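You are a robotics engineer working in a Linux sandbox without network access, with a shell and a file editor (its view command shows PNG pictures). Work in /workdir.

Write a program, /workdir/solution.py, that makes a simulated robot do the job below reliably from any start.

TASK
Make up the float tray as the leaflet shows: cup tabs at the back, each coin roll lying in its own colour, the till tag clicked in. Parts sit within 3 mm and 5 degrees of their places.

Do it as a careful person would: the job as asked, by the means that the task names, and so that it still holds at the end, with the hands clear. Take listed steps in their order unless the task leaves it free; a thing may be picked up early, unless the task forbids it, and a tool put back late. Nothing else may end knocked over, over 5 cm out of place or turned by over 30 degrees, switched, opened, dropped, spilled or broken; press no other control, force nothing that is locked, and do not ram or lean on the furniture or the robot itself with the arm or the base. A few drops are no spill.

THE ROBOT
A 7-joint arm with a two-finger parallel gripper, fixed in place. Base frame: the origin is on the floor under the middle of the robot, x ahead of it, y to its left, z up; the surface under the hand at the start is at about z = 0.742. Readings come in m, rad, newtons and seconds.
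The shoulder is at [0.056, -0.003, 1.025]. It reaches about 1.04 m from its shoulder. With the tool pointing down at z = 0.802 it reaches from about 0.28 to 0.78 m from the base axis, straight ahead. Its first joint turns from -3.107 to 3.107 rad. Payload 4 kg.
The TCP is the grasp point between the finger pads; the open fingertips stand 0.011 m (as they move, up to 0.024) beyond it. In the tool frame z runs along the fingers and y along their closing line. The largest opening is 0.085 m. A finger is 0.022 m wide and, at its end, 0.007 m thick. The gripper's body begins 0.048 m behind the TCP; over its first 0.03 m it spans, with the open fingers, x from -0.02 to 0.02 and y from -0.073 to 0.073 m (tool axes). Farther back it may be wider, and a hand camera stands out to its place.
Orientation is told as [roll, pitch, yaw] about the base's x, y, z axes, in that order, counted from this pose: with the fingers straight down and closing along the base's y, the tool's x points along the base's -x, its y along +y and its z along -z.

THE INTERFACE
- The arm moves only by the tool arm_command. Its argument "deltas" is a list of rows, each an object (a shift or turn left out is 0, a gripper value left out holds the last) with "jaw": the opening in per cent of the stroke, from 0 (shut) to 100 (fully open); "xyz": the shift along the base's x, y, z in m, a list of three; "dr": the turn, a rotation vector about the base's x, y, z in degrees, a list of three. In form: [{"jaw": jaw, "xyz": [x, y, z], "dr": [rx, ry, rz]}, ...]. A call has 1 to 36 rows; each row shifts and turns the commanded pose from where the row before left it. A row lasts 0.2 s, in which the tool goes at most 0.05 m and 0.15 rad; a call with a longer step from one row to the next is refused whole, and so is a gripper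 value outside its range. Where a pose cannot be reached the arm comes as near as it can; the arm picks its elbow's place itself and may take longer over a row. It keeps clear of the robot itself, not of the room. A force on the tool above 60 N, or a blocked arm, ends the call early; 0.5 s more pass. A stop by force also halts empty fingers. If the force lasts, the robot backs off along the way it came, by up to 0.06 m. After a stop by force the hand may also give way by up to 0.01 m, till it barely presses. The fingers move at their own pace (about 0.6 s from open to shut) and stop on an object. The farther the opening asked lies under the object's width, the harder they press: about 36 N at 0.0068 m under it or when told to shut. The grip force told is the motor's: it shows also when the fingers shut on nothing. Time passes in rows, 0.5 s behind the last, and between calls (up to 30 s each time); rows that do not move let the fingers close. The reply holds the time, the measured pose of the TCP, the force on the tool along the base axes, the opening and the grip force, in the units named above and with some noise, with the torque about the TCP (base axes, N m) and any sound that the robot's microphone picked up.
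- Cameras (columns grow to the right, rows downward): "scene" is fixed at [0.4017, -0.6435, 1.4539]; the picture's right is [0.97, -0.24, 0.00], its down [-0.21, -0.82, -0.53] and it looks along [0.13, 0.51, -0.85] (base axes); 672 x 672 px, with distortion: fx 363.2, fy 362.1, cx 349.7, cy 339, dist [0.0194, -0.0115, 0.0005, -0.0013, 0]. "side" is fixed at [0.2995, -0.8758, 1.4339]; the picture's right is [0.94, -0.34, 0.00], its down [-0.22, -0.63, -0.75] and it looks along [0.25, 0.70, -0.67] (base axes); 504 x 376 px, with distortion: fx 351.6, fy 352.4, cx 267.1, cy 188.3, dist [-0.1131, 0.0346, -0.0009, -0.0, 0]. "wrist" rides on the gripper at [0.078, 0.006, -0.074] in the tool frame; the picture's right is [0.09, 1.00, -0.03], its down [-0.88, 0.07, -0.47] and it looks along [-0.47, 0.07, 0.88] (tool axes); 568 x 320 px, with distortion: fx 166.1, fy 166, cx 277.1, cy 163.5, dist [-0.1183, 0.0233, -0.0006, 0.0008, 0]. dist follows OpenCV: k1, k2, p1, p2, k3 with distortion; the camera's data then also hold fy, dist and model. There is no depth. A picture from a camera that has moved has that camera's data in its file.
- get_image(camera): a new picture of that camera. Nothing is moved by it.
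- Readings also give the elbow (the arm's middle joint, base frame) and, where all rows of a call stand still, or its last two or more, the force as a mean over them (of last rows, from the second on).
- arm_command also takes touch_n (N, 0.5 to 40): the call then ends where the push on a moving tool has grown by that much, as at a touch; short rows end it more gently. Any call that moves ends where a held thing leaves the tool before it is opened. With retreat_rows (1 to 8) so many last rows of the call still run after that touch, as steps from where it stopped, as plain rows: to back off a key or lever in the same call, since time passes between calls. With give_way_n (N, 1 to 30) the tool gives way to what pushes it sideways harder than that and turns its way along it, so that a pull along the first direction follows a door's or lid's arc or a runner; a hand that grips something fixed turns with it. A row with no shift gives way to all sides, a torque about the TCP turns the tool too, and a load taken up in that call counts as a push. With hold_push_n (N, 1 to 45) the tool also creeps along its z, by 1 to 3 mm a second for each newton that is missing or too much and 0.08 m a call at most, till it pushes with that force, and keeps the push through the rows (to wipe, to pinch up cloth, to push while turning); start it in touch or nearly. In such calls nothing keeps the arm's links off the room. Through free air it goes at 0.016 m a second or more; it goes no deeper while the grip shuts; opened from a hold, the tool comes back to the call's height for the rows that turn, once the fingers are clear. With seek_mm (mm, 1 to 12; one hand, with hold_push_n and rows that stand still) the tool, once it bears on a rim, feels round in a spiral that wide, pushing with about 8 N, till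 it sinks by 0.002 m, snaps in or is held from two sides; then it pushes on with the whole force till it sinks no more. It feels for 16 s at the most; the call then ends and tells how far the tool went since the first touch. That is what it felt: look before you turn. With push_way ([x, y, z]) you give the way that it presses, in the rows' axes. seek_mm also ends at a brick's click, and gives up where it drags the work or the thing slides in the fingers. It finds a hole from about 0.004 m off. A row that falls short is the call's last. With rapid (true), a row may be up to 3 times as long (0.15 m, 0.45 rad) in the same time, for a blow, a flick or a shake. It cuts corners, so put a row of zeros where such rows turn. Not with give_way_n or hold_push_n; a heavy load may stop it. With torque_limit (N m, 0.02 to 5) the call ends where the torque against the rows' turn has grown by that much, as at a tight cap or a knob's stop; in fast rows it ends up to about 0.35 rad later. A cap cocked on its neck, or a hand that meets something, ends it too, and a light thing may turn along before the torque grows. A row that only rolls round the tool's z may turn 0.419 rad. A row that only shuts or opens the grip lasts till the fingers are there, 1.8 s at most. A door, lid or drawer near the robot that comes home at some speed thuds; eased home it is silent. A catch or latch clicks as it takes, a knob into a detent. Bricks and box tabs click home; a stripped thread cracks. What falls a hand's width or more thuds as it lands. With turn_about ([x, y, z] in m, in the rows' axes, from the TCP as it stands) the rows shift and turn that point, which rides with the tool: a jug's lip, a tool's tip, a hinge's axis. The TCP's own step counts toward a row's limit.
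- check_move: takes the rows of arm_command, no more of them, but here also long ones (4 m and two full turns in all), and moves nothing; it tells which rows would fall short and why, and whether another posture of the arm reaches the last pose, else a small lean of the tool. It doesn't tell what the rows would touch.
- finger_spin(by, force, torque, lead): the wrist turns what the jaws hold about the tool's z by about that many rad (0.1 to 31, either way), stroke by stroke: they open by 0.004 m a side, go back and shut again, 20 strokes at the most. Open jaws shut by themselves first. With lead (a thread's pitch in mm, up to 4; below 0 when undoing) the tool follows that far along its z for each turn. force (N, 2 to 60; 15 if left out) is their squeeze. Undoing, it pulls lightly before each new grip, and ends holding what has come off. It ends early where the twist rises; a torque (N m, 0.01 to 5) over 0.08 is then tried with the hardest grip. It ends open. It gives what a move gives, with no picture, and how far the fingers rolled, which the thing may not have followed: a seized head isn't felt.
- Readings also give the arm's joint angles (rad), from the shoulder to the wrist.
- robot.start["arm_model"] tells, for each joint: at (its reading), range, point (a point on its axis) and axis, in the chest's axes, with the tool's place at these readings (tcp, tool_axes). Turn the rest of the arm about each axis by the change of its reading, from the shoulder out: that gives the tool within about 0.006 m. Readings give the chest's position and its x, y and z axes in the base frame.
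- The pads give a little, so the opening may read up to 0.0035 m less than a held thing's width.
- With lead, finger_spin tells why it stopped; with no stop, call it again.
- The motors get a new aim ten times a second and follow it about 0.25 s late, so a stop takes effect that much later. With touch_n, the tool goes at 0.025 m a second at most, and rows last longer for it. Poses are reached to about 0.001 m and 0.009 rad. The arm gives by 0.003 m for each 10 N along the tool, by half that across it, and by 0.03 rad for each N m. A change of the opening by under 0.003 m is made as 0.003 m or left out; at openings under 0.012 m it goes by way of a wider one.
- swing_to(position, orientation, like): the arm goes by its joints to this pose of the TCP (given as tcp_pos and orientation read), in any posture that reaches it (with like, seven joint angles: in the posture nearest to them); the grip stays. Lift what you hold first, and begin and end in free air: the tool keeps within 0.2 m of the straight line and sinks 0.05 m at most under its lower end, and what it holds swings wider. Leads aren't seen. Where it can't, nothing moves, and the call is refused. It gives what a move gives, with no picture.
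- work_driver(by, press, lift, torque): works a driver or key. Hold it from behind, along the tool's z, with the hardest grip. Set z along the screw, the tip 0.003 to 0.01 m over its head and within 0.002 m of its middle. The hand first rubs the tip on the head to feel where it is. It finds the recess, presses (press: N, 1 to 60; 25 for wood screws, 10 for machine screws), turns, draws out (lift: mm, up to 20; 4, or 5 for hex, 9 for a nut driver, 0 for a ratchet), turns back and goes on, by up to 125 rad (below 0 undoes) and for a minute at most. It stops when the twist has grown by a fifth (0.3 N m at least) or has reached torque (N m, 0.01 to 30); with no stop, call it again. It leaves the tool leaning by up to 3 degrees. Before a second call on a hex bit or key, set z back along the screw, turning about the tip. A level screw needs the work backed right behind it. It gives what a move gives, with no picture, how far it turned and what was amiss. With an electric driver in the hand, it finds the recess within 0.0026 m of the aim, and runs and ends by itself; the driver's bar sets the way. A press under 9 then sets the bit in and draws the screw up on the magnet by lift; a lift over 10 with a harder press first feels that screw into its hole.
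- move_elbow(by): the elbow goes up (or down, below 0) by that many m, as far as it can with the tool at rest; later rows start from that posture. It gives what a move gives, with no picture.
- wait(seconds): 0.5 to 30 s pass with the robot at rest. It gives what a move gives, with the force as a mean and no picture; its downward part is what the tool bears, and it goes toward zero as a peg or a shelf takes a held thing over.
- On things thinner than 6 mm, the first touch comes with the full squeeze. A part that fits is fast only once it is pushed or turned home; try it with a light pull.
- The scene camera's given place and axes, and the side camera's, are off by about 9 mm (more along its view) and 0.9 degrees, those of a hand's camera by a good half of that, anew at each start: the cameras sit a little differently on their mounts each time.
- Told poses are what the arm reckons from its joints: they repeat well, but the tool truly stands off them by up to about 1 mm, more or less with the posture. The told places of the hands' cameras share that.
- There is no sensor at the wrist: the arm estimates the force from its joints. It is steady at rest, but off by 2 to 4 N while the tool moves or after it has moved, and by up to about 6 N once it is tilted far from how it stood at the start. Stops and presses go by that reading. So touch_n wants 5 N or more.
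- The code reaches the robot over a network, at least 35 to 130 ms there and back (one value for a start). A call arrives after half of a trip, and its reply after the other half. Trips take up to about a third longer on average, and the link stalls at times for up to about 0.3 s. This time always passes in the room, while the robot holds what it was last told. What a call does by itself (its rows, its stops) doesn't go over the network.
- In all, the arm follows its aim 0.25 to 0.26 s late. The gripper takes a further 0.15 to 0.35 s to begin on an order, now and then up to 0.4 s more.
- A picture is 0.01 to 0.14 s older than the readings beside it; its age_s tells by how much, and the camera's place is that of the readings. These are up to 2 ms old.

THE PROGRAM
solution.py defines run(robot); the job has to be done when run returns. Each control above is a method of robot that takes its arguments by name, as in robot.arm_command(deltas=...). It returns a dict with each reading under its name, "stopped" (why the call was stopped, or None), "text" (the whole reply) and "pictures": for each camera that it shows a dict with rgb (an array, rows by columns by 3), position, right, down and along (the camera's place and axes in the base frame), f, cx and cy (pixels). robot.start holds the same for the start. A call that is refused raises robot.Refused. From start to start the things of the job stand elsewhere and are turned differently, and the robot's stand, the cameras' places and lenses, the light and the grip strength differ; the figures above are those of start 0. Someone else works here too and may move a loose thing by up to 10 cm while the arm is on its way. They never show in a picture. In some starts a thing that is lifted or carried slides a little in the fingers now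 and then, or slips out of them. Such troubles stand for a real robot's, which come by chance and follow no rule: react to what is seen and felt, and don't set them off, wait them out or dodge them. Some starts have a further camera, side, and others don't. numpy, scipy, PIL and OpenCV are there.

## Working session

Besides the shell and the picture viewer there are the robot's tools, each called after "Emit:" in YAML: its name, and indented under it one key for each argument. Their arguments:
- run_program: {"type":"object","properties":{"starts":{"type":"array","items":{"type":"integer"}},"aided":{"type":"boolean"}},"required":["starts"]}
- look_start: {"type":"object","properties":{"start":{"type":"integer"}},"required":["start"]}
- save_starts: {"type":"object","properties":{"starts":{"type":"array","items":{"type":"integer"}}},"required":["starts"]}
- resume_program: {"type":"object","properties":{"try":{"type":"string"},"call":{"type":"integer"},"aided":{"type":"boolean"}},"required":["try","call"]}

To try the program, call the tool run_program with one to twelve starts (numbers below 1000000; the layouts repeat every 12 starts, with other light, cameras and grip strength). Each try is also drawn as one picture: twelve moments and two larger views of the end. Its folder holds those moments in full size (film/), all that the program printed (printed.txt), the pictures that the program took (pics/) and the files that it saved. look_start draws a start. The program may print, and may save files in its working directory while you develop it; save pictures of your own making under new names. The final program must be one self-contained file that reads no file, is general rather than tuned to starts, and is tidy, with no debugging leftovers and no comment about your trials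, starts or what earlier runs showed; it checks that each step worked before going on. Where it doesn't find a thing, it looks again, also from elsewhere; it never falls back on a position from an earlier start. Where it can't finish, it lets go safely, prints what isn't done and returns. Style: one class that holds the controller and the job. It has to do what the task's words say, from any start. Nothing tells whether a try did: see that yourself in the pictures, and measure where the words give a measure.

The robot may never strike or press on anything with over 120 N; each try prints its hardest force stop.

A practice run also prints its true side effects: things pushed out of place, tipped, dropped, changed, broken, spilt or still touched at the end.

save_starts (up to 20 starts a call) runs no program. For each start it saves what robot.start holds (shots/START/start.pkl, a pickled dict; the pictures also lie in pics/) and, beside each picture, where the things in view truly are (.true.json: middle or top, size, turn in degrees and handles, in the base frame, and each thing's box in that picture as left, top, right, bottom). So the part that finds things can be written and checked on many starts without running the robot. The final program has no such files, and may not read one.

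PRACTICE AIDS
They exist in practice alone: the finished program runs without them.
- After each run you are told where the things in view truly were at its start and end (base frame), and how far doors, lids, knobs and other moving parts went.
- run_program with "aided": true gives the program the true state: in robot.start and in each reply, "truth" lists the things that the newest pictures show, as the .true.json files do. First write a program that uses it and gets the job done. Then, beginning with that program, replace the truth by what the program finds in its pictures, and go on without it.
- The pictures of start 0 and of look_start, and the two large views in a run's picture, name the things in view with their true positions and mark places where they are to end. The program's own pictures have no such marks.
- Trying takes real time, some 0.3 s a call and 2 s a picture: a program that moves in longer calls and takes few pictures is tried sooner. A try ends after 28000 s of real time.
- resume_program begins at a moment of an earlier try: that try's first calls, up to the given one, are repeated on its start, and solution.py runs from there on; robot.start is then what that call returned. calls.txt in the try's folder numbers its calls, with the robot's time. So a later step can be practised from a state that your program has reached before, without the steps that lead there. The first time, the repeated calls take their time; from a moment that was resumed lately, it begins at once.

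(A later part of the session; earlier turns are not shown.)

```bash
        """Matches layers of (image, nominal height, nominal patches) in the view as seen from above."""
        charts = [(from_above(view, image, self.table + height * self.unit, area, cell),
                   [(*np.multiply(patch[:4], self.unit), patch[4]) for patch in patches])
                  for image, height, patches in layers]
        score, pose = match(charts, area, cell, angles)
        return score, at_height(pose, self.table)

    # ------------------------------------------------------------ the tray

    def spot_tray(self, view):
        """The tray's pose and scale from one wide view, or None."""
        _, rough = self.scan(view, [(~bare(view), 32, island(167, 303, 14, 20)), (dark(view), 32, island(167, 303, 14, 20))],
                             WORK_AREA, 0.005, np.radians(np.arange(-90, 90, 3)))
        fits = []
        for pose in (rough, rough @ turn(z=np.pi)):
            sight = Record(view=view, solids=TRAY, contrast=-view.val, ground=bare(view),
                           place=lambda x, pose=pose: inverse(view.camera) @ pose @ nudge(x) @ zoom(self.unit * (1 + x[6])))
            x, share, _ = align([sight], [0.02, 0.02, 1e-4, 1e-4, 1e-4, 0.1, 0.1], [9, 6, 4, 2, 2])
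            fits.append((share, pose @ nudge(x), self.unit * (1 + x[6])))
        share, pose, unit = max(fits, key=lambda fit: fit[0])
        return (pose, unit) if share > 0.4 else None

    def calibrate(self):
        """Measures the tray, the kit's scale, the table's height and the camera's true seat from several sides."""
        found = next(filter(None, (self.spot_tray(self.look_down(*spot, lean=0.35)) for spot in SURVEY)), None)
        if found is None:
            return False
        self.tray, self.unit = found
        views = []
        for x, y, height, yaw, lean in [(0, 0, 0.30, 0, 0.45), (0, 0.10, 0.27, 1.5, 0.1), (0.03, 0.10, 0.21, 1.0, 0.2),
                                        (0.11, 0.04, 0.22, 0, -0.1), (0.03, -0.01, 0.21, -1.0, 0.2),
                                        (0, -0.05, 0.27, -1.6, 0.1)]:
            x, y, _ = apply(self.tray, [x, y, 0])
            views.append(self.look_down(x, y, height, np.sin(heading(self.tray)) + yaw, lean))
        sights = []
        for view in views:
            def place(x, view=view):
                return inverse(view.told @ nudge(x[7:])) @ self.tray @ nudge(x) @ zoom(self.unit * (1 + x[6]))
            sights.append(Record(view=view, solids=TRAY, contrast=-view.val, ground=bare(view), place=place))
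        spread = [0.02, 0.02, 0.02, 1e-5, 1e-5, 0.05, 0.08] + [0.005] * 3 + [0.01] * 3
        rough, _, _ = align(sights, spread, [14, 10, 6, 4, 3])
        for sight in sights:
            sight.place = lambda x, place=sight.place: place(x + rough)
        sights += [Record(view=sight.view, solids=LABELS, contrast=np.minimum(sight.view.val, 0.75),
                          ground=dark(sight.view), place=sight.place) for sight in sights]
        x, share, _ = align(sights, spread, [2, 2, 2])
        if share < 0.55:
            return False
        x += rough
        self.tray, self.unit, self.mount_error = self.tray @ nudge(x), self.unit * (1 + x[6]), nudge(x[7:])
        self.table, self.hand_masks = self.tray[2, 3], {}
        return True

    def follow_tray(self, view):
        """Corrects the tray's pose by this view; tells whether it is still about where it was."""
        sight = self.sight(view, TRAY, -view.val, self.tray, bare(view))
        x, share, hits = align([sight], [0.001, 0.001, 1e-4, 1e-5, 1e-5, 0.008], [5, 3, 2])
        if share < 0.35 or hits < 30:
            return False
        self.tray = at_height(self.tray @ nudge(x), self.table)
        return True

    def refind_tray(self):
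        for spot in [(*self.tray[:2, 3], 0.36)] + SURVEY:
            view = self.look_down(*spot)
            found = self.spot_tray(view)
            if found:
                self.tray = found[0]
                if self.follow_tray(self.look_down(*self.tray[:2, 3], 0.30)):
                    return True
        return False

    def goal_of(self, part):
        return self.tray @ shift(*np.multiply(part.goal, self.unit))

    # ------------------------------------------------------------ finding parts

    def pattern(self, part, view, rest):
        """What the part looks like from above, as layers for scan."""
        length, width, height = part.size
        if part.kind == "divider":
            wood = coloured(view, "wood")
            flanks = [(-45, 45, 4, 14, 0.25), (-45, 45, -14, -4, 0.25), (47, 60, -14, 14, -0.3), (-60, -47, -14, 14, -0.3)]
            line = [(-42, 42, -1.5, 1.5, 1.0), (-42, 42, 3, 7, -0.5), (-42, 42, -7, -3, -0.5)]
            return [(wood, 26, flanks), (view.rgb[..., 2], rest + height, line)]
        if part.kind == "tag":
            wood = coloured(view, "wood")
            holder = [(7, 22, -30, 30, 0.5), (-22, -7, -30, 30, 0.5)] + [(*p[:4], -0.5) for p in island(44, 60, 8, 14)[1:]]
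            return [(wood, 22, holder), (wood, rest + height, [(-4, 4, -18, 18, -0.3)])]
        mask = coloured(view, part.colour)
        for other in self.parts:
            if other.done and other is not part:
                mask &= ~self.silhouette(view, [slab(*(other.size[:2] + 8), 0, other.size[2])], self.goal_of(other))
        if part.kind == "bundle":
            ends = [(16, length / 2, -7, 7, 0.5), (-length / 2, -16, -7, 7, 0.5), (-12, 12, -7, 7, -0.4)]
            return [(mask, rest + height, ends + island(length, width, 2, 8)[1:])]
        if part.kind == "cup":
            return [(mask & (view.sat > 0.35), 30, island(length, width, 3, 10))]
        return [(mask, rest + height / 2, island(length, width, 2, 8))]

    def part_sight(self, part, view, pose, pivot=np.eye(4)):
        if part.colour:
            return self.sight(view, part.solids, purity(view, part.colour), pose, pivot=pivot)
        top = [slab(*part.size[:2], part.size[2] - 0.5, part.size[2])]
        return self.sight(view, top, view.rgb[..., 2], pose, ~bare(view), pivot)

    def refine(self, part, views, pose, reaches=(6, 4, 2, 2)):
        """Fits an upright part to the views: its pose and the share of its outline that was found."""
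        spread = [0.001 if part.kind == "divider" else 0.006, 0.006, 0.0005, 1e-5, 1e-5, 0.1]
        x, share, hits = align([self.part_sight(part, view, pose) for view in views], spread, reaches)
        return pose @ nudge(x), share if hits > 15 else 0.0

    def inspect(self, part, hint):
        """Looks closely at a likely place; returns the part's pose and the views of it, or None."""
        for _ in range(3):
            yaw = (heading(hint) - bearing(hint) + np.pi / 2) % np.pi - np.pi / 2 + bearing(hint)
            view = self.look_down(*hint[:2, 3], 0.14 + (part.rests[0] + part.size[2]) * self.unit, yaw)
            score, pose = self.scan(view, self.pattern(part, view, part.rests[0]), around(hint, 0.16), 0.0015,
                                    np.radians(np.arange(-90, 90, 2 if part.kind == "divider" else 4)))
            if score < 0.3:
                return None
            off, hint = inverse(pose) @ hint, pose
            if abs(off[1, 3]) < (0.006 if part.size[0] > 100 else 0.015) and abs(off[0, 3]) < 0.015:
                break
        ways = [pose] if part.kind != "cup" else [pose, pose @ turn(z=np.pi)]
        pose, share = max((self.refine(part, [view], way @ shift(z=part.rests[0] * self.unit)) for way in ways),
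                          key=lambda fit: fit[1])
        if share < 0.45:
            return None
        return (pose, [view]) if part.two_way else self.tell_front(part, pose, view)

    def tell_front(self, part, pose, first):
        """Looks from the robot's side to see at which end a cup has its tab, or the tag its label."""
        ways = sorted([pose, pose @ turn(z=np.pi)], key=lambda way: -np.cos(heading(way) - bearing(way)))
        if part.kind == "tag":
            for way in ways:
                view = self.look_down(*apply(way, [-0.06, 0, 0])[:2], 0.19, heading(ways[0]), 0.5 if way is ways[0] else 0)
                face = self.silhouette(view, [box(-4.1, -4, -14, 14, 22, 45)], way) & view.clear
                if face.any() and ((view.rgb[..., 0] < 0.8 * view.rgb[..., 1])[face]).mean() > 0.25:
                    return way, [first]
            return None
        side = min((1, -1), key=lambda k: wrist_twist(self.grasp_of(part, pose, k)))
        self.travel(at_height(shift(*(pose @ shift(-part.pinch[0] * self.unit) - pose)[:3, 3])
                              @ self.grasp_of(part, pose, side), self.table + 0.10), 0.10)
        view = self.look()
        mask = coloured(view, part.colour)
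        body = cv2.dilate(self.silhouette(view, part.solids[:1], pose).astype(np.uint8), np.ones((3, 3))) > 0
        tabs = [self.silhouette(view, part.solids[1:], way) & ~body & view.clear for way in ways]
        shares = [mask[tab].mean() if tab.any() else 0.0 for tab in tabs]
        self.debug = shares
        pose, share = self.refine(part, [first, view], ways[int(np.argmax(shares))])
        return (pose, [first, view]) if share > 0.5 and np.ptp(shares) > 0.2 else None

    def best_guess(self, part):
        angles = np.radians(np.arange(-90, 90, 6))
        return sorted((self.scan(view, self.pattern(part, view, part.rests[0]), WORK_AREA, 0.003, angles)
                       for view in self.overview), key=lambda found: -found[0])

    def hints(self, part):
        """Likely places of the part in the overview; dividers stand between the bundles."""
        if part.kind != "divider":
            return [pose for score, pose in self.best_guess(part) if score > 0.2]
        if not self.rack_places:
            bundles = [self.best_guess(each)[0][1] for each in self.parts if each.kind == "bundle"]
            places = np.array([pose[:3, 3] for pose in bundles])
            along = np.linalg.svd(places - places.mean(0))[2][0]
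            places = places[np.argsort(places @ along)]
            self.rack_places = [shift(*(a + b) / 2) @ turn(z=np.arctan2(-along[0], along[1]))
                                for a, b in zip(places, places[1:])]
        self.rack_places = self.rack_places[1:] + self.rack_places[:1]
        return self.rack_places

    def find(self, part):
        for again in (False, True):
            if again:
                self.survey()
                self.rack_places = []
            for hint in self.hints(part):
                found = self.inspect(part, hint)
                if found:
                    return found
        return None

    # ------------------------------------------------------------ handling parts

    def grasp_of(self, part, pose, side, lean=0.0):
        return (pose @ shift(*np.multiply(part.pinch, self.unit)) @ turn(y=lean)
                @ turn(z=np.pi / 2 * (part.across + side + 1)) @ shift(z=FINGERTIP) @ DOWN)

    def choose_grip(self, part, pose):
        """The tool's pose in the part's frame that suits both the pick and the tray."""
        goal = self.goal_of(part)
        ends = [pose] if part.two_way else [pose, goal]
        side = min((1, -1), key=lambda k: max(wrist_twist(self.grasp_of(part, end, k)) for end in ends))
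        for lean in np.arange(0, 0.6, 0.03):
            for grasp in (self.grasp_of(part, pose, side) @ shift(z=FINGERTIP - 0.004) @ turn(y=k * lean)
                          @ shift(z=0.004 - FINGERTIP) for k in (1, -1)):
                if within_reach(grasp) and within_reach(shift(z=0.05) @ grasp):
                    return inverse(pose) @ grasp
        return inverse(pose) @ self.grasp_of(part, pose, side)

    def holds(self, part):
        width, thick = self.reply["gripper_width"], part.thick * self.unit
        return thick - 0.004 < width < thick + 0.003 and width > 0.0003

    def pick(self, part, pose, views):
        """Takes the part; returns its pose in the tool's frame, or None."""
        grip = self.choose_grip(part, pose)
        rise = (part.size[2] - part.pinch[2]) * self.unit + 0.012
        opening = part.thick * self.unit + (0.009 if part.kind == "roll" else 0.013)
        if not self.travel(shift(z=rise) @ pose @ grip, 0.10, opening):
            return None
        view = self.look()
        if part.kind != "tag":
            if self.refine(part, [view], pose, (3, 2))[1] < 0.35:
                return None
            pose = self.refine(part, views + [view], pose, (3, 2))[0]
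        self.settle(shift(z=rise - 0.006) @ pose @ grip)
        self.go(pose @ grip, step=0.003, touch_n=7)
        if (self.tool - pose @ grip)[2, 3] < 0.003:
            self.jaws(0)
            if self.holds(part):
                held = inverse(self.tool) @ pose
                slip = inverse(grip) @ inverse(held)
                return shift(y=slip[1, 3]) @ turn(*rotvec(slip) * [1, 0, 1]) @ held
            self.jaws(opening)
        self.go(shift(z=rise) @ self.aim, step=0.01)
        return None

    def check_hold(self, part, view, held):
        """The part's pose in the hand as this view shows it."""
        pivot = inverse(held) @ shift(z=FINGERTIP - 0.006)
        sight = self.part_sight(part, view, view.tool @ held, pivot)
        spread = [0.003, 0.0005, 0.002, 0.004, 0.04, 0.004] if part.colour else [0.003, 0.0005, 1e-4, 1e-4, 1e-3, 0.004]
        x, share, hits = align([sight], spread, [8, 5, 3, 2])
        return held @ pivot @ nudge(x) @ inverse(pivot) if share > 0.4 and hits > 20 else held

    def placing_pose(self, part, held):
        goal = self.goal_of(part)
        ways = [goal, goal @ turn(z=np.pi)] if part.two_way else [goal]
        pose = min((way @ inverse(held) for way in ways), key=wrist_twist)
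        if part.kind == "roll":
            axis = goal @ shift(z=part.thick / 2 * self.unit)
            lean = -0.16 if part.goal[1] < 0 else 0.0
            pose = shift(z=0.002) @ axis @ turn(x=lean) @ inverse(axis) @ pose
        return pose

    def place(self, part, held):
        """Carries the held part to the tray and sets it in."""
        hang = part.pinch[2] * self.unit + FINGERTIP
        rise = {"divider": 50, "bundle": 80, "cup": 58, "roll": 56, "tag": 42}[part.kind] * self.unit
        self.go(shift(z=0.03) @ self.aim, step=0.008)
        self.travel(shift(z=rise) @ self.placing_pose(part, held), hang + 0.10)
        if not self.holds(part):
            return False
        view = self.look()
        self.follow_tray(view)
        if part.kind == "divider":
            self.go(self.aim @ shift(x=-0.025))
            view = self.look()
            self.follow_tray(view)
        if part.kind != "tag":
            held = self.check_hold(part, view, held)
        pose = self.placing_pose(part, held)
        self.settle(shift(z=rise - 0.004) @ pose)
        self.clicked = False
        self.go(shift(z=-0.002 if part.kind in ("divider", "tag") else 0) @ pose, step=0.003, touch_n=7)
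        if part.kind == "tag":
            self.note(self.robot.arm_command(deltas=[{"xyz": [0, 0, 0]}] * 10, hold_push_n=30))
            self.note(self.robot.arm_command(deltas=[{"xyz": [0, 0, 0]}] * 6, hold_push_n=3))
        self.look()
        self.jaws(max(0.013, part.thick * self.unit + 0.004))
        self.go(shift(z=0.03) @ self.aim, step=0.006)
        return True

    def seated(self, part):
        goal = self.goal_of(part)
        view = self.look_down(*goal[:2, 3], 0.20, heading(goal))
        self.follow_tray(view)
        goal = self.goal_of(part)
        pose, share = self.refine(part, [view], goal)
        self.debug = (inverse(goal) @ pose, share)
        return True

    def fit(self, part):
        for _ in range(3):
            found = self.find(part)
            if found is None:
                return False
            held = self.pick(part, *found)
            if held is not None and self.place(part, held) and self.seated(part):
                return True
        return False

    def run(self):
        self.take_posture()
        if not (self.calibrate() or self.calibrate()):
            print("Not done: the float tray was not found.")
            return
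        kind = None
        for part in self.parts:
            if part.kind != kind and part.kind in ("divider", "cup", "roll"):
                self.survey()
            kind = part.kind
            part.done = self.fit(part)
        missing = [part.name for part in self.parts if not part.done]
        print("Not done: " + ", ".join(missing) if missing else "The float tray is made up.")


def run(robot):
    FloatTrayJob(robot).run()
EOF
cat > dev.py <<'EOF'


# ======== DEV WRAPPER ========
import pickle as _pk, time as _tm, traceback as _tb
_LOG = []; _REC = []; _ST = dict(depth=0, pic=0, call=0, t=0, ov={}, views={})
def _f(a):
    if isinstance(a, np.ndarray) and a.shape == (4, 4):
        b = a @ DOWN if a[2, 2] < -0.3 else a
        e = Rotation.from_matrix(b[:3, :3]).as_euler('xyz', degrees=True)
        return '<%.1f %.1f %.1f|%.1f %.1f %.1f>' % (*a[:3, 3] * 1000, *e)
    if isinstance(a, np.ndarray): return np.array2string(a, precision=4, suppress_small=True, max_line_width=300) if a.size < 16 else 'arr'
    if isinstance(a, Record): return getattr(a, 'name', None) or ('v%s' % a.n if hasattr(a, 'n') else 'v%s' % getattr(a.view, 'n', '?') if hasattr(a, 'view') else '{' + ' '.join(k + '=' + _f(v) for k, v in vars(a).items()) + '}')
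    if isinstance(a, (list, tuple)): return '[' + ' '.join(map(_f, a[:8])) + ']'
    if isinstance(a, (float, np.floating)): return '%.4g' % a
    return str(a)
def _log(s): _LOG.append('%4d %6.1f ' % (_ST['call'], _ST['t']) + ' ' * _ST['depth'] + s)
class _Robot:
    def __init__(s, r): s._r = r; s.start = r.start; s.Refused = r.Refused; _REC.append(('start', {}, r.start))
    def __getattr__(s, name):
        def call(**kw):
            rep = getattr(s._r, name)(**kw); _ST['call'] += 1; _ST['t'] = rep.get('t', _ST['t'])
            _REC.append((name, kw, {**rep, 'pictures': {c: {k: v for k, v in p.items() if k != 'rgb'} for c, p in rep['pictures'].items()}}))
            g = {k: v for k, v in kw.items() if k != 'deltas'}
            known = ('t', 'tcp_pos', 'orientation', 'contact_force', 'wrist_torque', 'gripper_width', 'grip_force', 'joint angles', 'elbow', 'chest position', 'chest axes', "joints allow a turn about the tool's z of", 'taken')
            extra = [l for l in rep['text'].split('\n') if l.split(':')[0] not in known]
            if name != 'get_image' and (g or extra or rep['stopped'] or len(kw.get('deltas', [])) == 1):
                _log('* %s %s p=%s F=%s w=%s g=%s %s' % (name[:5], _f(list(g.values())), rep.get('tcp_pos'), rep.get('contact_force'), rep.get('gripper_width'), rep.get('grip_force'), ('!! ' + ' / '.join(extra)) if extra else ''))
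            return rep
        return call
def _wrap(cls, name):
    fn = getattr(cls, name)
    def w(self, *a, **k):
        _ST['depth'] += 1
        try: r = fn(self, *a, **k)
        finally: _ST['depth'] -= 1
        if name in ('look', 'look_fixed'):
            if r is not None: r.n = _ST['call']
            return r
        d = self.__dict__.pop('debug', None)
        _log('%s(%s) -> %s %s' % (name, ' '.join(map(_f, a)), _f(r), '' if d is None else 'DBG ' + _f(d)))
        if name == 'calibrate': _log('CAL tray %s unit %.4f mount %s f %.0f' % (_f(self.tray), self.unit * 1000, _f(self.mount_error), self.lens.f[0]))
        return r
    setattr(cls, name, w)
_QUIET = '__init__ note go settle travel jaws hand_mask look_down sight silhouette scan goal_of pattern part_sight grasp_of holds placing_pose run choose_grip hints'.split()
for _n, _v in list(vars(FloatTrayJob).items()):
    if callable(_v) and _n not in _QUIET + globals().get('_MORE', []): _wrap(FloatTrayJob, _n)
_align = align
def align(sights, spread, reaches):
    r = _align(sights, spread, reaches)
    _log('  align %s x=%s share=%.2f n=%d' % (_f(sights), np.array2string(r[0] * 1000, precision=1, suppress_small=True, max_line_width=300), r[1], r[2]))
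    for s in sights:
        if hasattr(s.view, 'n'):
            _ST['ov'].setdefault(s.view.n, {})[(len(s.solids), len(s.solids[0]), round(float(np.ptp(s.solids[0][:, 0]))))] = (outline(s.view.lens, s.solids, s.place(r[0]), 5)[1], find_edges(s, s.place(r[0]), 2)[1])
    return r
def run(robot):
    job = FloatTrayJob(_Robot(robot)); _ST['job'] = job
    try: job.run()
    except Exception: _log(_tb.format_exc()); print(_tb.format_exc()[-600:])
    _log('cpu %.0f' % _tm.process_time())
    open('log.txt', 'w').write('\n'.join(_LOG) + '\n')
    _pk.dump(_ST['ov'], open('ov.pkl', 'wb'))
    if not getattr(robot, 'is_replay', None) is True: _pk.dump(_REC, open('rec.pkl', 'wb'))
EOF
sed -i "s/if not getattr(robot, 'is_replay', None) is True:/if type(robot).__name__ != 'Replay':/" dev.py
cat > mk.sh <<'EOF'
cat main.py dev.py $@ > solution.py && python3 -c "import solution"
EOF
cat > ov.py <<'EOF'
# ov.py run cols scale n... : pictures with fitted outlines (red) ; env CROP=x0,y0,x1,y1 ; RAW=1 no overlay
import sys,cv2,numpy as np,glob,pickle,os
run,cols,sc=sys.argv[1],int(sys.argv[2]),float(sys.argv[3])
d=sorted(glob.glob(f'runs/{run}')+glob.glob(f'runs/{run}_*'))[0]
f=os.environ.get('OV',d+'/ov.pkl');O=pickle.load(open(f,'rb')) if os.path.exists(f) and not os.environ.get('RAW') else {}
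ims=[]
for n in sys.argv[4:]:
    im=cv2.imread(sorted(glob.glob(f'{d}/pics/{int(n):03d}_*.png'))[-1])
    im=cv2.resize(im,None,fx=sc,fy=sc,interpolation=cv2.INTER_CUBIC)
    im=(255*(im/255.)**0.8).astype(np.uint8)
    for a,b in O.get(int(n),{}).values():
        for p in np.clip(a,-999,999): cv2.circle(im,tuple(np.round(((p+.5)*sc-.5)*4).astype(int).tolist()),3,(0,255,255),-1,cv2.LINE_AA,2)
    if os.environ.get('CROP'):
        x0,y0,x1,y1=[int(int(k)*sc) for k in os.environ['CROP'].split(',')];im=np.ascontiguousarray(im[y0:y1,x0:x1])
    if ims and im.shape!=ims[0].shape: im=cv2.resize(im,ims[0].shape[1::-1])
    cv2.putText(im,n,(5,20),0,0.6,(0,0,255),2)
    ims.append(im)
while len(ims)%cols: ims.append(ims[0]*0)
cv2.imwrite('v/m.png',np.vstack([np.hstack(ims[i:i+cols]) for i in range(0,len(ims),cols)]))
EOF
cat > replay.py <<'EOF'
# replay.py run : feeds recorded replies to the current solution.py (writes rp/log.txt, rp/ov.pkl)
import sys,pickle,glob,cv2,os
def rundir(run): return os.path.abspath(sorted(glob.glob(f'/workdir/runs/{run}')+glob.glob(f'/workdir/runs/{run}_*'))[0])
class Replay:
    class Refused(Exception): pass
    def __init__(s,run): s.d=rundir(run); s.R=pickle.load(open(s.d+'/rec.pkl','rb')); s.start=s.R[0][2]; s.i=0
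    def __getattr__(s,name):
        def call(**kw):
            s.i+=1; n,k,rep=s.R[s.i]
            assert n==name,('diverged',s.i,n,name)
            for c,p in rep['pictures'].items(): p['rgb']=cv2.imread(f'{s.d}/pics/{s.i:03d}_{c}.png')[...,::-1].copy()
            return rep
        return call
if __name__=='__main__':
    import solution
    r=Replay(sys.argv[1]); os.makedirs('rp',exist_ok=True); os.chdir('rp'); solution.run(r)
EOF
sh mk.sh; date
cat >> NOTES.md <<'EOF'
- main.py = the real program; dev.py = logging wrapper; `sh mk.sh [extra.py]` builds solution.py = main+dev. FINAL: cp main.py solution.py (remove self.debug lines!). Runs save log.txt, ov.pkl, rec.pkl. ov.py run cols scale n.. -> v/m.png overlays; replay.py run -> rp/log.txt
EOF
```

```text
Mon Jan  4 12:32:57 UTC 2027
```

Emit:
run_program:
  starts: [5]
  aided: true

```text
start 5: the program ran to its end; ended at 1108 s after 674 calls; force stops 0; side effects: none; picture: runs/007_start5/film.png
truly, at the start (base frame, m): float tray middle [0.559, -0.082, 0.771], turned -89.0 degrees; two pound coin cup middle [0.637, 0.134, 0.773], turned -93.0 degrees; two pound coin roll middle [0.783, 0.148, 0.77], turned 83.0 degrees; one pound coin cup middle [0.481, 0.179, 0.773], turned -78.0 degrees; one pound coin roll middle [0.753, -0.008, 0.767], turned -98.0 degrees; fifty pence coin cup middle [0.486, 0.373, 0.773], turned 51.0 degrees; fifty pence coin roll middle [0.795, 0.253, 0.769], turned 83.0 degrees; twenty pence coin cup middle [0.709, 0.322, 0.773], turned 55.0 degrees; twenty pence coin roll middle [0.777, 0.098, 0.766], turned 83.0 degrees; ten pence coin cup middle [0.662, 0.222, 0.773], turned -92.0 degrees; ten pence coin roll middle [0.789, 0.201, 0.768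], turned -99.0 degrees; two pence coin cup middle [0.543, 0.265, 0.773], turned -120.0 degrees; two pence coin roll middle [0.77, 0.043, 0.769], turned 83.0 degrees; five pound note bundle middle [0.479, -0.476, 0.79], turned 14.0 degrees; ten pound note bundle middle [0.443, -0.33, 0.792], turned 14.0 degrees; twenty pound note bundle middle [0.498, -0.549, 0.794], turned 14.0 degrees
truly, at the end (base frame, m): float tray middle [0.559, -0.082, 0.771], turned -89.0 degrees; two pound coin cup middle [0.611, 0.047, 0.779], turned -90.0 degrees; two pound coin roll middle [0.609, 0.046, 0.772], turned 92.0 degrees; one pound coin cup middle [0.612, -0.018, 0.779], turned -89.0 degrees; one pound coin roll middle [0.608, -0.02, 0.769], turned -88.0 degrees; fifty pence coin cup middle [0.61, -0.088, 0.788], turned -89.0 degrees; fifty pence coin roll middle [0.605, -0.09, 0.778], turned 91.0 degrees; twenty pence coin cup middle [0.522, 0.046, 0.779], turned -89.0 degrees; twenty pence coin roll middle [0.52, 0.045, 0.768], turned 90.0 degrees; ten pence coin cup middle [0.596, -0.191, 0.817], turned 119.0 degrees; ten pence coin roll middle [0.617, -0.333, 0.76], turned -84.0 degrees; two pence coin cup middle [0.525, -0.089, 0.779], turned -90.0 degrees; two pence coin roll middle [0.77, 0.043, 0.769], turned 83.0 degrees; five pound note bundle middle [0.564, -0.139, 0.787], turned 1.0 degrees; ten pound note bundle middle [0.566, -0.168, 0.788], turned 1.0 degrees; twenty pound note bundle middle [0.453, -0.105, 0.787], turned 50.0 degrees
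Not done: divider 3, orange roll
```

```bash
cd /workdir && wc -l main.py dev.py && ls runs runs/007_start5 | head -50
```

```text
  831 main.py
   62 dev.py
  893 total
runs:
002_start7
003_start0
004_start5
006_start24
006_start3
006_start53
007_start5

runs/007_start5:
calls.txt
film
film.png
log.txt
ov.pkl
pics
printed.txt
rec.pkl
solution.py
```

```bash
cd /workdir && sed -n 1,420p main.py
```

```text
"""Makes up the float tray in the leaflet's order: dividers, note bundles, cups, coin rolls, till tag.

Things are found by colour in the hand camera's pictures and then placed exactly by fitting their outlines.
Poses are 4x4 matrices. Shapes are given in nominal millimetres; the kit's true scale is measured on the tray.
The tray's x runs to its back, its y to its left; a cup's x runs to its tab, the tag's x away from its label.
"""
from types import SimpleNamespace as Record

import cv2
import numpy as np
from scipy.spatial.transform import Rotation

MM = 0.001
TABLE_ABOUT = 0.742
TABLE_TINT = np.array([0.93, 1.0, 0.92], np.float32)
FINGERTIP = 0.024
SHOULDER = np.array([0.06, 0.0, 1.025])
HAND_LENGTH = 0.31
WRIST_REACH = 0.715
DOWN = np.diag([-1.0, 1.0, -1.0, 1.0])
WORK_AREA = (0.24, 0.92, -0.78, 0.66)
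SURVEY = [(0.60, -0.05, 0.36), (0.55, -0.42, 0.33), (0.68, 0.22, 0.32), (0.50, 0.32, 0.32)]

# lowest hue, highest hue, least saturation
COLOURS = {
    "purple": (248, 295, 0.25), "red": (-13, 12, 0.35), "yellow": (34, 62, 0.42),
    "green": (95, 160, 0.25), "blue": (203, 245, 0.30), "orange": (12, 34, 0.50),
    "teal": (158, 203, 0.20), "brown": (10, 38, 0.30), "violet": (245, 295, 0.20),
    "pink": (-45, -5, 0.17), "wood": (2, 42, 0.17),
}


# ---------------------------------------------------------------- geometry

def shift(x=0.0, y=0.0, z=0.0):
    pose = np.eye(4)
    pose[:3, 3] = x, y, z
    return pose


def turn(x=0.0, y=0.0, z=0.0):
    pose = np.eye(4)
    pose[:3, :3] = cv2.Rodrigues(np.array([x, y, z], float))[0]
    return pose


def nudge(six):
    return shift(*six[:3]) @ turn(*six[3:6])


def zoom(factor):
    return np.diag([factor, factor, factor, 1.0])


def inverse(pose):
    return np.linalg.inv(pose)


def apply(pose, points):
    return np.asarray(points) @ pose[:3, :3].T + pose[:3, 3]


def rotvec(pose):
    return Rotation.from_matrix(pose[:3, :3]).as_rotvec()


def heading(pose):
    return np.arctan2(pose[1, 0], pose[0, 0])


def bearing(pose):
    return np.arctan2(pose[1, 3] - SHOULDER[1], pose[0, 3] - SHOULDER[0])


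def at_height(pose, z):
    return shift(z=z - pose[2, 3]) @ pose


def split_tool(pose):
    """A tool pose as x, y, z, two tilts and a yaw that is unwound to lie in the last joint's range."""
    axis = np.cross([0, 0, -1], pose[:3, 2])
    tilt = axis * np.arccos(np.clip(-pose[2, 2], -1, 1)) / max(np.linalg.norm(axis), 1e-9)
    yaw = heading(turn(*-tilt) @ pose @ DOWN)
    return np.array([*pose[:3, 3], *tilt[:2], bearing(pose) + (yaw - bearing(pose)) % (2 * np.pi)])


def join_tool(six):
    return shift(*six[:3]) @ turn(*six[3:5]) @ turn(z=six[5]) @ DOWN


def wrist_twist(pose):
    """How far the last joint stands from the middle of its range at this tool pose."""
    return abs(split_tool(pose)[5] - bearing(pose) - np.pi)


def within_reach(pose):
    return np.linalg.norm(apply(pose, [0, 0, -HAND_LENGTH]) - SHOULDER) < WRIST_REACH


def box(x0, x1, y0, y1, z0, z1):
    return np.array([[x, y, z] for x in (x0, x1) for y in (y0, y1) for z in (z0, z1)], float)


def slab(length, width, z0, z1):
    return box(-length / 2, length / 2, -width / 2, width / 2, z0, z1)


def rounded(length, width, z, radius=4.5):
    angle = np.radians([0, 30, 60, 90])
    corner = np.stack([length / 2 + radius * (np.cos(angle) - 1), width / 2 + radius * (np.sin(angle) - 1),
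                       np.full(4, z)], 1)
    return np.concatenate([corner * [i, j, 1] for i in (-1, 1) for j in (-1, 1)])


def cylinder(length, diameter):
    angle = np.linspace(0, 2 * np.pi, 32, endpoint=False)
    return np.array([[x, diameter / 2 * np.cos(a), diameter / 2 * (1 + np.sin(a))]
                     for x in (-length / 2, length / 2) for a in angle])


def crosses(origin, directions, corners):
    """Which rays pass through the upright box round these corners."""
    with np.errstate(divide="ignore", invalid="ignore"):
        a, b = (corners.min(0) - origin) / directions, (corners.max(0) - origin) / directions
    return np.maximum(np.minimum(a, b).max(-1), 0) < np.maximum(a, b).min(-1)


# ---------------------------------------------------------------- the kit

TRAY = [box(-83.5, 83.5, -34.4, 151.5, 0, 24), box(-83.5, 83.5, -151.5, -34.4, 0, 45),
        box(-98.5, -83.5, 35.3, 78.7, 0, 21.5)]
TRAY_FLOOR = 4.8
CELLS = {"purple": (41, 119), "red": (41, 57), "yellow": (41, -5),
         "green": (-41, 119), "blue": (-41, 57), "orange": (-41, -5)}
LABELS = [slab(26, 38, 5, 5.01) + [x, y, 0] for x, y in CELLS.values()]
SLOTS = [-64, -93, -122]
# length, height, place in the tray
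BUNDLES = {"teal": (125, 65, -49.9), "brown": (132, 69, -78.5), "violet": (139, 73, -107.5), "pink": (130, 68, -136.2)}
# length, diameter
ROLLS = {"purple": (50, 28.4), "red": (56, 23.4), "yellow": (53, 27.3),
         "green": (51, 21.4), "blue": (55, 24.5), "orange": (51, 25.9)}


def kit():
    """The parts in the leaflet's order.

    solids: convex pieces; rests: heights of the foot in the stand and on the table; goal: place in the tray;
    pinch: where the fingertips go; across: whether they close along the part's x; thick: the width gripped.
    """
    def part(**fields):
        return Record(**{"across": False, "two_way": True, "done": False, **fields})

    parts = [part(kind="divider", name=f"divider {i + 1}", colour=None, solids=[slab(159, 3, 0, 46)],
                  rests=[8], goal=(0, y, TRAY_FLOOR), pinch=(0, 0, 35.5), thick=3)
             for i, y in enumerate(SLOTS)]
    parts += [part(kind="bundle", name=f"{colour} bundle", colour=colour, solids=[slab(length, 14, 0, height)],
                   rests=[8, 0], goal=(0, y, TRAY_FLOOR), pinch=(0, 0, height - 14.5), thick=14)
              for colour, (length, height, y) in BUNDLES.items()]
    cup = [np.concatenate([rounded(72.5, 51.5, 0), rounded(77, 57, 32)]), box(36, 38.5, -19, 19, 31, 50)]
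    parts += [part(kind="cup", name=f"{colour} cup", colour=colour, solids=cup, rests=[0],
                   goal=(*cell, TRAY_FLOOR), pinch=(37.3, 0, 35), thick=2.5, across=True, two_way=False)
              for colour, cell in CELLS.items()]
    parts += [part(kind="roll", name=f"{colour} roll", colour=colour, solids=[cylinder(length, diameter)],
                   rests=[8, 0], goal=(*CELLS[colour], TRAY_FLOOR + 2.5), pinch=(0, 0, diameter / 2 - 4),
                   thick=diameter)
              for colour, (length, diameter) in ROLLS.items()]
    parts.append(part(kind="tag", name="till tag", colour=None, solids=[slab(8, 36, 0, 48)], rests=[8],
                      goal=(-91.3, 57, 4), pinch=(0, 0, 37), thick=8, across=True, two_way=False))
    for each in parts:
        each.size = np.ptp(np.concatenate(each.solids), axis=0)
    return parts


# ---------------------------------------------------------------- pictures

def distort(lens, flat):
    k1, k2, p1, p2, k3 = lens.dist
    x, y = flat[..., 0], flat[..., 1]
    r2 = x * x + y * y
    k = 1 + r2 * (k1 + r2 * (k2 + r2 * k3))
    return np.stack([x * k + 2 * p1 * x * y + p2 * (r2 + 2 * x * x),
                     y * k + p1 * (r2 + 2 * y * y) + 2 * p2 * x * y], -1)


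def flatten(points):
    return np.clip(points[..., :2] / np.maximum(points[..., 2:], 1e-3), -50, 50)


def project(lens, points):
    """Pixels of points that are given in the camera's frame."""
    return distort(lens, flatten(points)) * lens.f + lens.centre


def make_lens(picture):
    rows, columns = picture["rgb"].shape[:2]
    lens = Record(f=np.array([picture["f"], picture.get("fy", picture["f"])]),
                  centre=np.array([picture["cx"], picture["cy"]]) - 0.5,
                  dist=np.array(picture.get("dist", np.zeros(5)), float))
    seen = (np.stack(np.meshgrid(np.arange(columns), np.arange(rows)), -1) - lens.centre) / lens.f
    flat = seen.copy()
    for _ in range(30):
        flat = np.clip(flat + 0.4 * (seen - distort(lens, flat)), -4, 4)
    lens.rays = np.concatenate([flat, np.ones_like(flat[..., :1])], -1).astype(np.float32)
    lens.sharp = np.zeros((rows, columns), bool)
    lens.sharp[3:-3, 3:-3] = np.linalg.norm(flat[3:-3, 3:-3], axis=-1) < 1.7
    return lens


def camera_pose(picture):
    pose = shift(*picture["position"])
    pose[:3, :3] = Rotation.from_matrix(np.array([picture["right"], picture["down"], picture["along"]]).T).as_matrix()
    return pose


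def tool_pose(reply):
    pose = shift(*reply["tcp_pos"])
    pose[:3, :3] = Rotation.from_euler("xyz", reply["orientation"]).as_matrix()
    return pose @ DOWN


def sample(image, pixels, mode=cv2.INTER_LINEAR):
    grid = np.clip(pixels, -9, 9000).astype(np.float32)
    values = cv2.remap(np.asarray(image, np.float32), grid.reshape(len(grid), -1, 2), None, mode)
    return values.reshape(grid.shape[:-1])


def coloured(view, colour):
    low, high, saturation = COLOURS[colour]
    return ((view.hue - low) % 360 < high - low) & (view.sat > saturation) & (view.sat * view.val > 0.08)


def purity(view, colour):
    """How much of this colour each pixel has; it falls off steeply at the edge of such a thing."""
    off = np.radians(view.hue - np.mean(COLOURS[colour][:2]))
    return (view.sat * view.val * np.maximum(np.cos(off) - 1.2 * abs(np.sin(off)), -0.3)).astype(np.float32)


def dark(view):
    return (view.val < 0.5) & (view.sat * view.val < 0.12)


def bare(view):
    return (view.val > 0.5) & (view.sat < 0.22)


def outline(lens, solids, to_camera, step=2.5):
    """Points along the outline of a group of convex solids, their pixels and the outward normals there."""
    pieces, hulls = [], []
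    for number, solid in enumerate(solids):
        seen = apply(to_camera, solid)
        ring = cv2.convexHull(flatten(seen).astype(np.float32), returnPoints=False)[:, 0]
        hulls.append(flatten(seen)[ring])
        way = seen / np.linalg.norm(seen, axis=1, keepdims=True)
        for i, j in zip(ring, np.roll(ring, -1)):
            count = max(1, int(np.linalg.norm(way[i] - way[j]) * lens.f[0] / step))
            along = solid[j] - solid[i]
            pieces.append((solid[i] + (np.arange(count)[:, None] + 0.5) / count * along,
                           np.tile(along, (count, 1)), np.full(count, number)))
    points, along, owner = (np.concatenate(each) for each in zip(*pieces))
    flat = flatten(apply(to_camera, points))
    keep = np.ones(len(points), bool)
    for number, hull in enumerate(hulls):
        side = np.roll(hull, -1, 0) - hull
        side /= np.linalg.norm(side, axis=1, keepdims=True) + 1e-12
        arm = flat[:, None] - hull
        inside = (side[:, 0] * arm[..., 1] - side[:, 1] * arm[..., 0]).min(1) > -1 / lens.f[0]
        keep &= ~inside | (owner == number)
    pixels = project(lens, apply(to_camera, points))
    tangent = project(lens, apply(to_camera, points + 1e-3 * along)) - pixels
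    tangent /= np.linalg.norm(tangent, axis=1, keepdims=True) + 1e-12
    return points[keep], pixels[keep], (tangent[:, ::-1] * [1, -1])[keep]


def find_edges(sight, to_camera, reach):
    """Where the contrast falls most steeply within reach of each unhidden outline point."""
    view = sight.view
    points, pixels, normals = outline(view.lens, sight.solids, to_camera)
    shown = sample(view.clear, pixels) > 0.99 if len(pixels) else np.zeros(0, bool)
    points, pixels, normals = points[shown], pixels[shown], normals[shown]
    if not len(points):
        return points, pixels, normals, 0
    steps = np.arange(-reach - 1, reach + 1.01, 0.5)
    lines = pixels[:, None] + steps[:, None] * normals[:, None]
    aside = (normals[:, ::-1] * [-1, 1])[:, None]
    profile = sum(sample(sight.contrast, lines + k * aside, cv2.INTER_CUBIC) for k in (-1, 0, 1)) / 3
    fall = cv2.GaussianBlur(profile[:, :-2] - profile[:, 2:], (5, 1), 1.0)
    best = (fall[:, 1:-1] * np.exp(-0.4 * (steps[2:-2] / reach) ** 2)).argmax(1) + 1
    before, peak, after = (fall[np.arange(len(best)), best + k] for k in (-1, 0, 1))
    offset = steps[best + 1] + 0.25 * np.clip((before - after) / np.minimum(before - 2 * peak + after, -1e-9), -2, 2)
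    found = pixels + offset[:, None] * normals
    good = (peak >= np.maximum(before, after)) & (peak > max(0.018, 0.25 * np.percentile(peak, 75)))
    good &= sample(view.clear, found) > 0.99
    if sight.ground is not None:
        good &= sample(sight.ground, found + 3 * normals) > 0.5
    return points[good], found[good], normals[good], len(points)


def align(sights, spread, reaches):
    """Fits outlines to pictures.

    Each sight's place(x) maps its solids into its camera; spread is how far each x may be expected to go.
    Returns x, the share of the unhidden outline that lies on an edge, and the number of such points.
    """
    spread = np.array(spread, float)
    count = len(spread)
    state = np.zeros(count + len(sights))
    hits = shown = 0
    for reach in reaches:
        edges = [find_edges(sight, sight.place(state[:count] * spread), reach) for sight in sights]
        shown = sum(edge[3] for edge in edges)

        def misses(x):
            return np.concatenate([((project(sight.view.lens, apply(sight.place(x * spread), points)) - found)
                                    * normals).sum(1) for sight, (points, found, normals, _) in zip(sights, edges)])

        miss = misses(state[:count])
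        if len(miss) < 6:
            return state[:count] * spread, 0.0, 0
        slopes = np.array([(misses(state[:count] + 1e-3 * unit) - miss) * 1e3 for unit in np.eye(count)]).T
        # blur moves the edges of each sight in or out by a fraction of a pixel
        blur = 0.25 * np.repeat(np.eye(len(sights)), [len(edge[0]) for edge in edges], 0)
        miss, slopes = miss + blur @ state[count:], np.hstack([slopes, blur])
        step = np.zeros(len(state))
        for k in range(10):
            weight = 1 / (1 + ((miss + slopes @ step) / max(0.5, reach / (1 + k))) ** 2)
            step = -np.linalg.solve(slopes.T @ (slopes * weight[:, None]) + np.eye(len(state)),
                                    slopes.T @ (weight * miss) + state)
        state += step
        hits = int((abs(miss + slopes @ step) < 1.0).sum())
    return state[:count] * spread, hits / max(shown, 1), hits


def from_above(view, image, z, area, cell):
    """The image as it would lie on the level z, with zeros where it is hidden."""
    x, y = np.meshgrid(np.arange(area[0], area[1], cell), np.arange(area[2], area[3], cell), indexing="ij")
    points = apply(inverse(view.camera), np.stack([x, y, np.full_like(x, z)], -1))
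    return sample(image * view.clear, project(view.lens, points))


def match(layers, area, cell, angles):
    """The best place and heading for a pattern.

    Each layer is a map and its patches (x0, x1, y0, y1, weight); a patch counts by the map's mean over it.
    """
    half = int(max(np.hypot(max(-p[0], p[1]), max(-p[2], p[3])) for _, patches in layers for p in patches) / cell) + 1
    x, y = np.mgrid[-half:half + 1, -half:half + 1] * cell
    best = (-np.inf, None)
    for angle in angles:
        u, v = x * np.cos(angle) + y * np.sin(angle), y * np.cos(angle) - x * np.sin(angle)
        score = 0
        for chart, patches in layers:
            kernel = 0
            for x0, x1, y0, y1, weight in patches:
                cover = np.clip(np.minimum(np.minimum(u - x0, x1 - u), np.minimum(v - y0, y1 - v)) / cell + 0.5, 0, 1)
                kernel = kernel + weight * cover / cover.sum()
            score = score + cv2.filter2D(chart, -1, kernel.astype(np.float32), borderType=cv2.BORDER_CONSTANT)
        i, j = np.unravel_index(score.argmax(), score.shape)
        if score[i, j] > best[0]:
            best = (float(score[i, j]), shift(area[0] + i * cell, area[2] + j * cell) @ turn(z=angle))
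    return best


def island(length, width, gap, rim):
    """Patches for a rectangle that stands out from what is round it."""
    a, b = length / 2, width / 2
    return [(-a, a, -b, b, 1.0), (a + gap, a + gap + rim, -b, b, -0.2), (-a - gap - rim, -a - gap, -b, b, -0.2),
            (-a, a, b + gap, b + gap + rim, -0.2), (-a, a, -b - gap - rim, -b - gap, -0.2)]


def around(pose, radius):
    return pose[0, 3] - radius, pose[0, 3] + radius, pose[1, 3] - radius, pose[1, 3] + radius


class FloatTrayJob:
    """The controller and the job."""

    def __init__(self, robot):
        self.robot = robot
        self.reply = robot.start
        self.tool = tool_pose(robot.start)
        self.aim = self.tool.copy()
        picture = robot.start["pictures"]["wrist"]
        self.lens = make_lens(picture)
        self.told_mount = inverse(self.tool) @ camera_pose(picture)
        self.mount_error = np.eye(4)
        self.hand_masks = {}
        self.table = TABLE_ABOUT
        self.table_colour = None
        self.unit = MM
        self.tray = None
        self.overview = []
        self.parts = kit()
        self.rack_places = []
        self.clicked = False

    # ------------------------------------------------------------ moving

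    def note(self, reply):
        self.reply, self.tool = reply, tool_pose(reply)
        self.clicked |= "click" in reply["text"].lower()
        off = inverse(self.aim) @ self.tool
        if reply["stopped"] or np.linalg.norm(off[:3, 3]) > 0.004 or np.linalg.norm(rotvec(off)) > 0.03:
            self.aim = self.tool.copy()
            return False
        return True

    def go(self, goal, step=0.045, opening=None, **guards):
        """Moves the tool in a straight line; tells whether it arrived."""
        start, end = split_tool(self.aim), split_tool(goal)
        span = end - start
        count = max(np.linalg.norm(span[:3]) / step, (np.linalg.norm(span[3:5]) + abs(span[5])) / 0.14)
        paces = np.ones(max(1, int(np.ceil(count))))
        if step > 0.02:
            paces = np.concatenate([[0.4], paces, [0.4, 0.1, 0.0]])
        poses = [self.aim] + [join_tool(start + span * share) for share in np.cumsum(paces) / paces.sum()]
        rows = [{"xyz": (b[:3, 3] - a[:3, 3]).tolist(), "dr": np.degrees(rotvec(b @ inverse(a))).tolist()}
                for a, b in zip(poses, poses[1:])]
        if opening is not None:
            rows[0]["jaw"] = float(np.clip(opening / 0.085 * 100, 0, 100))
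        for first in range(0, len(rows), 36):
```

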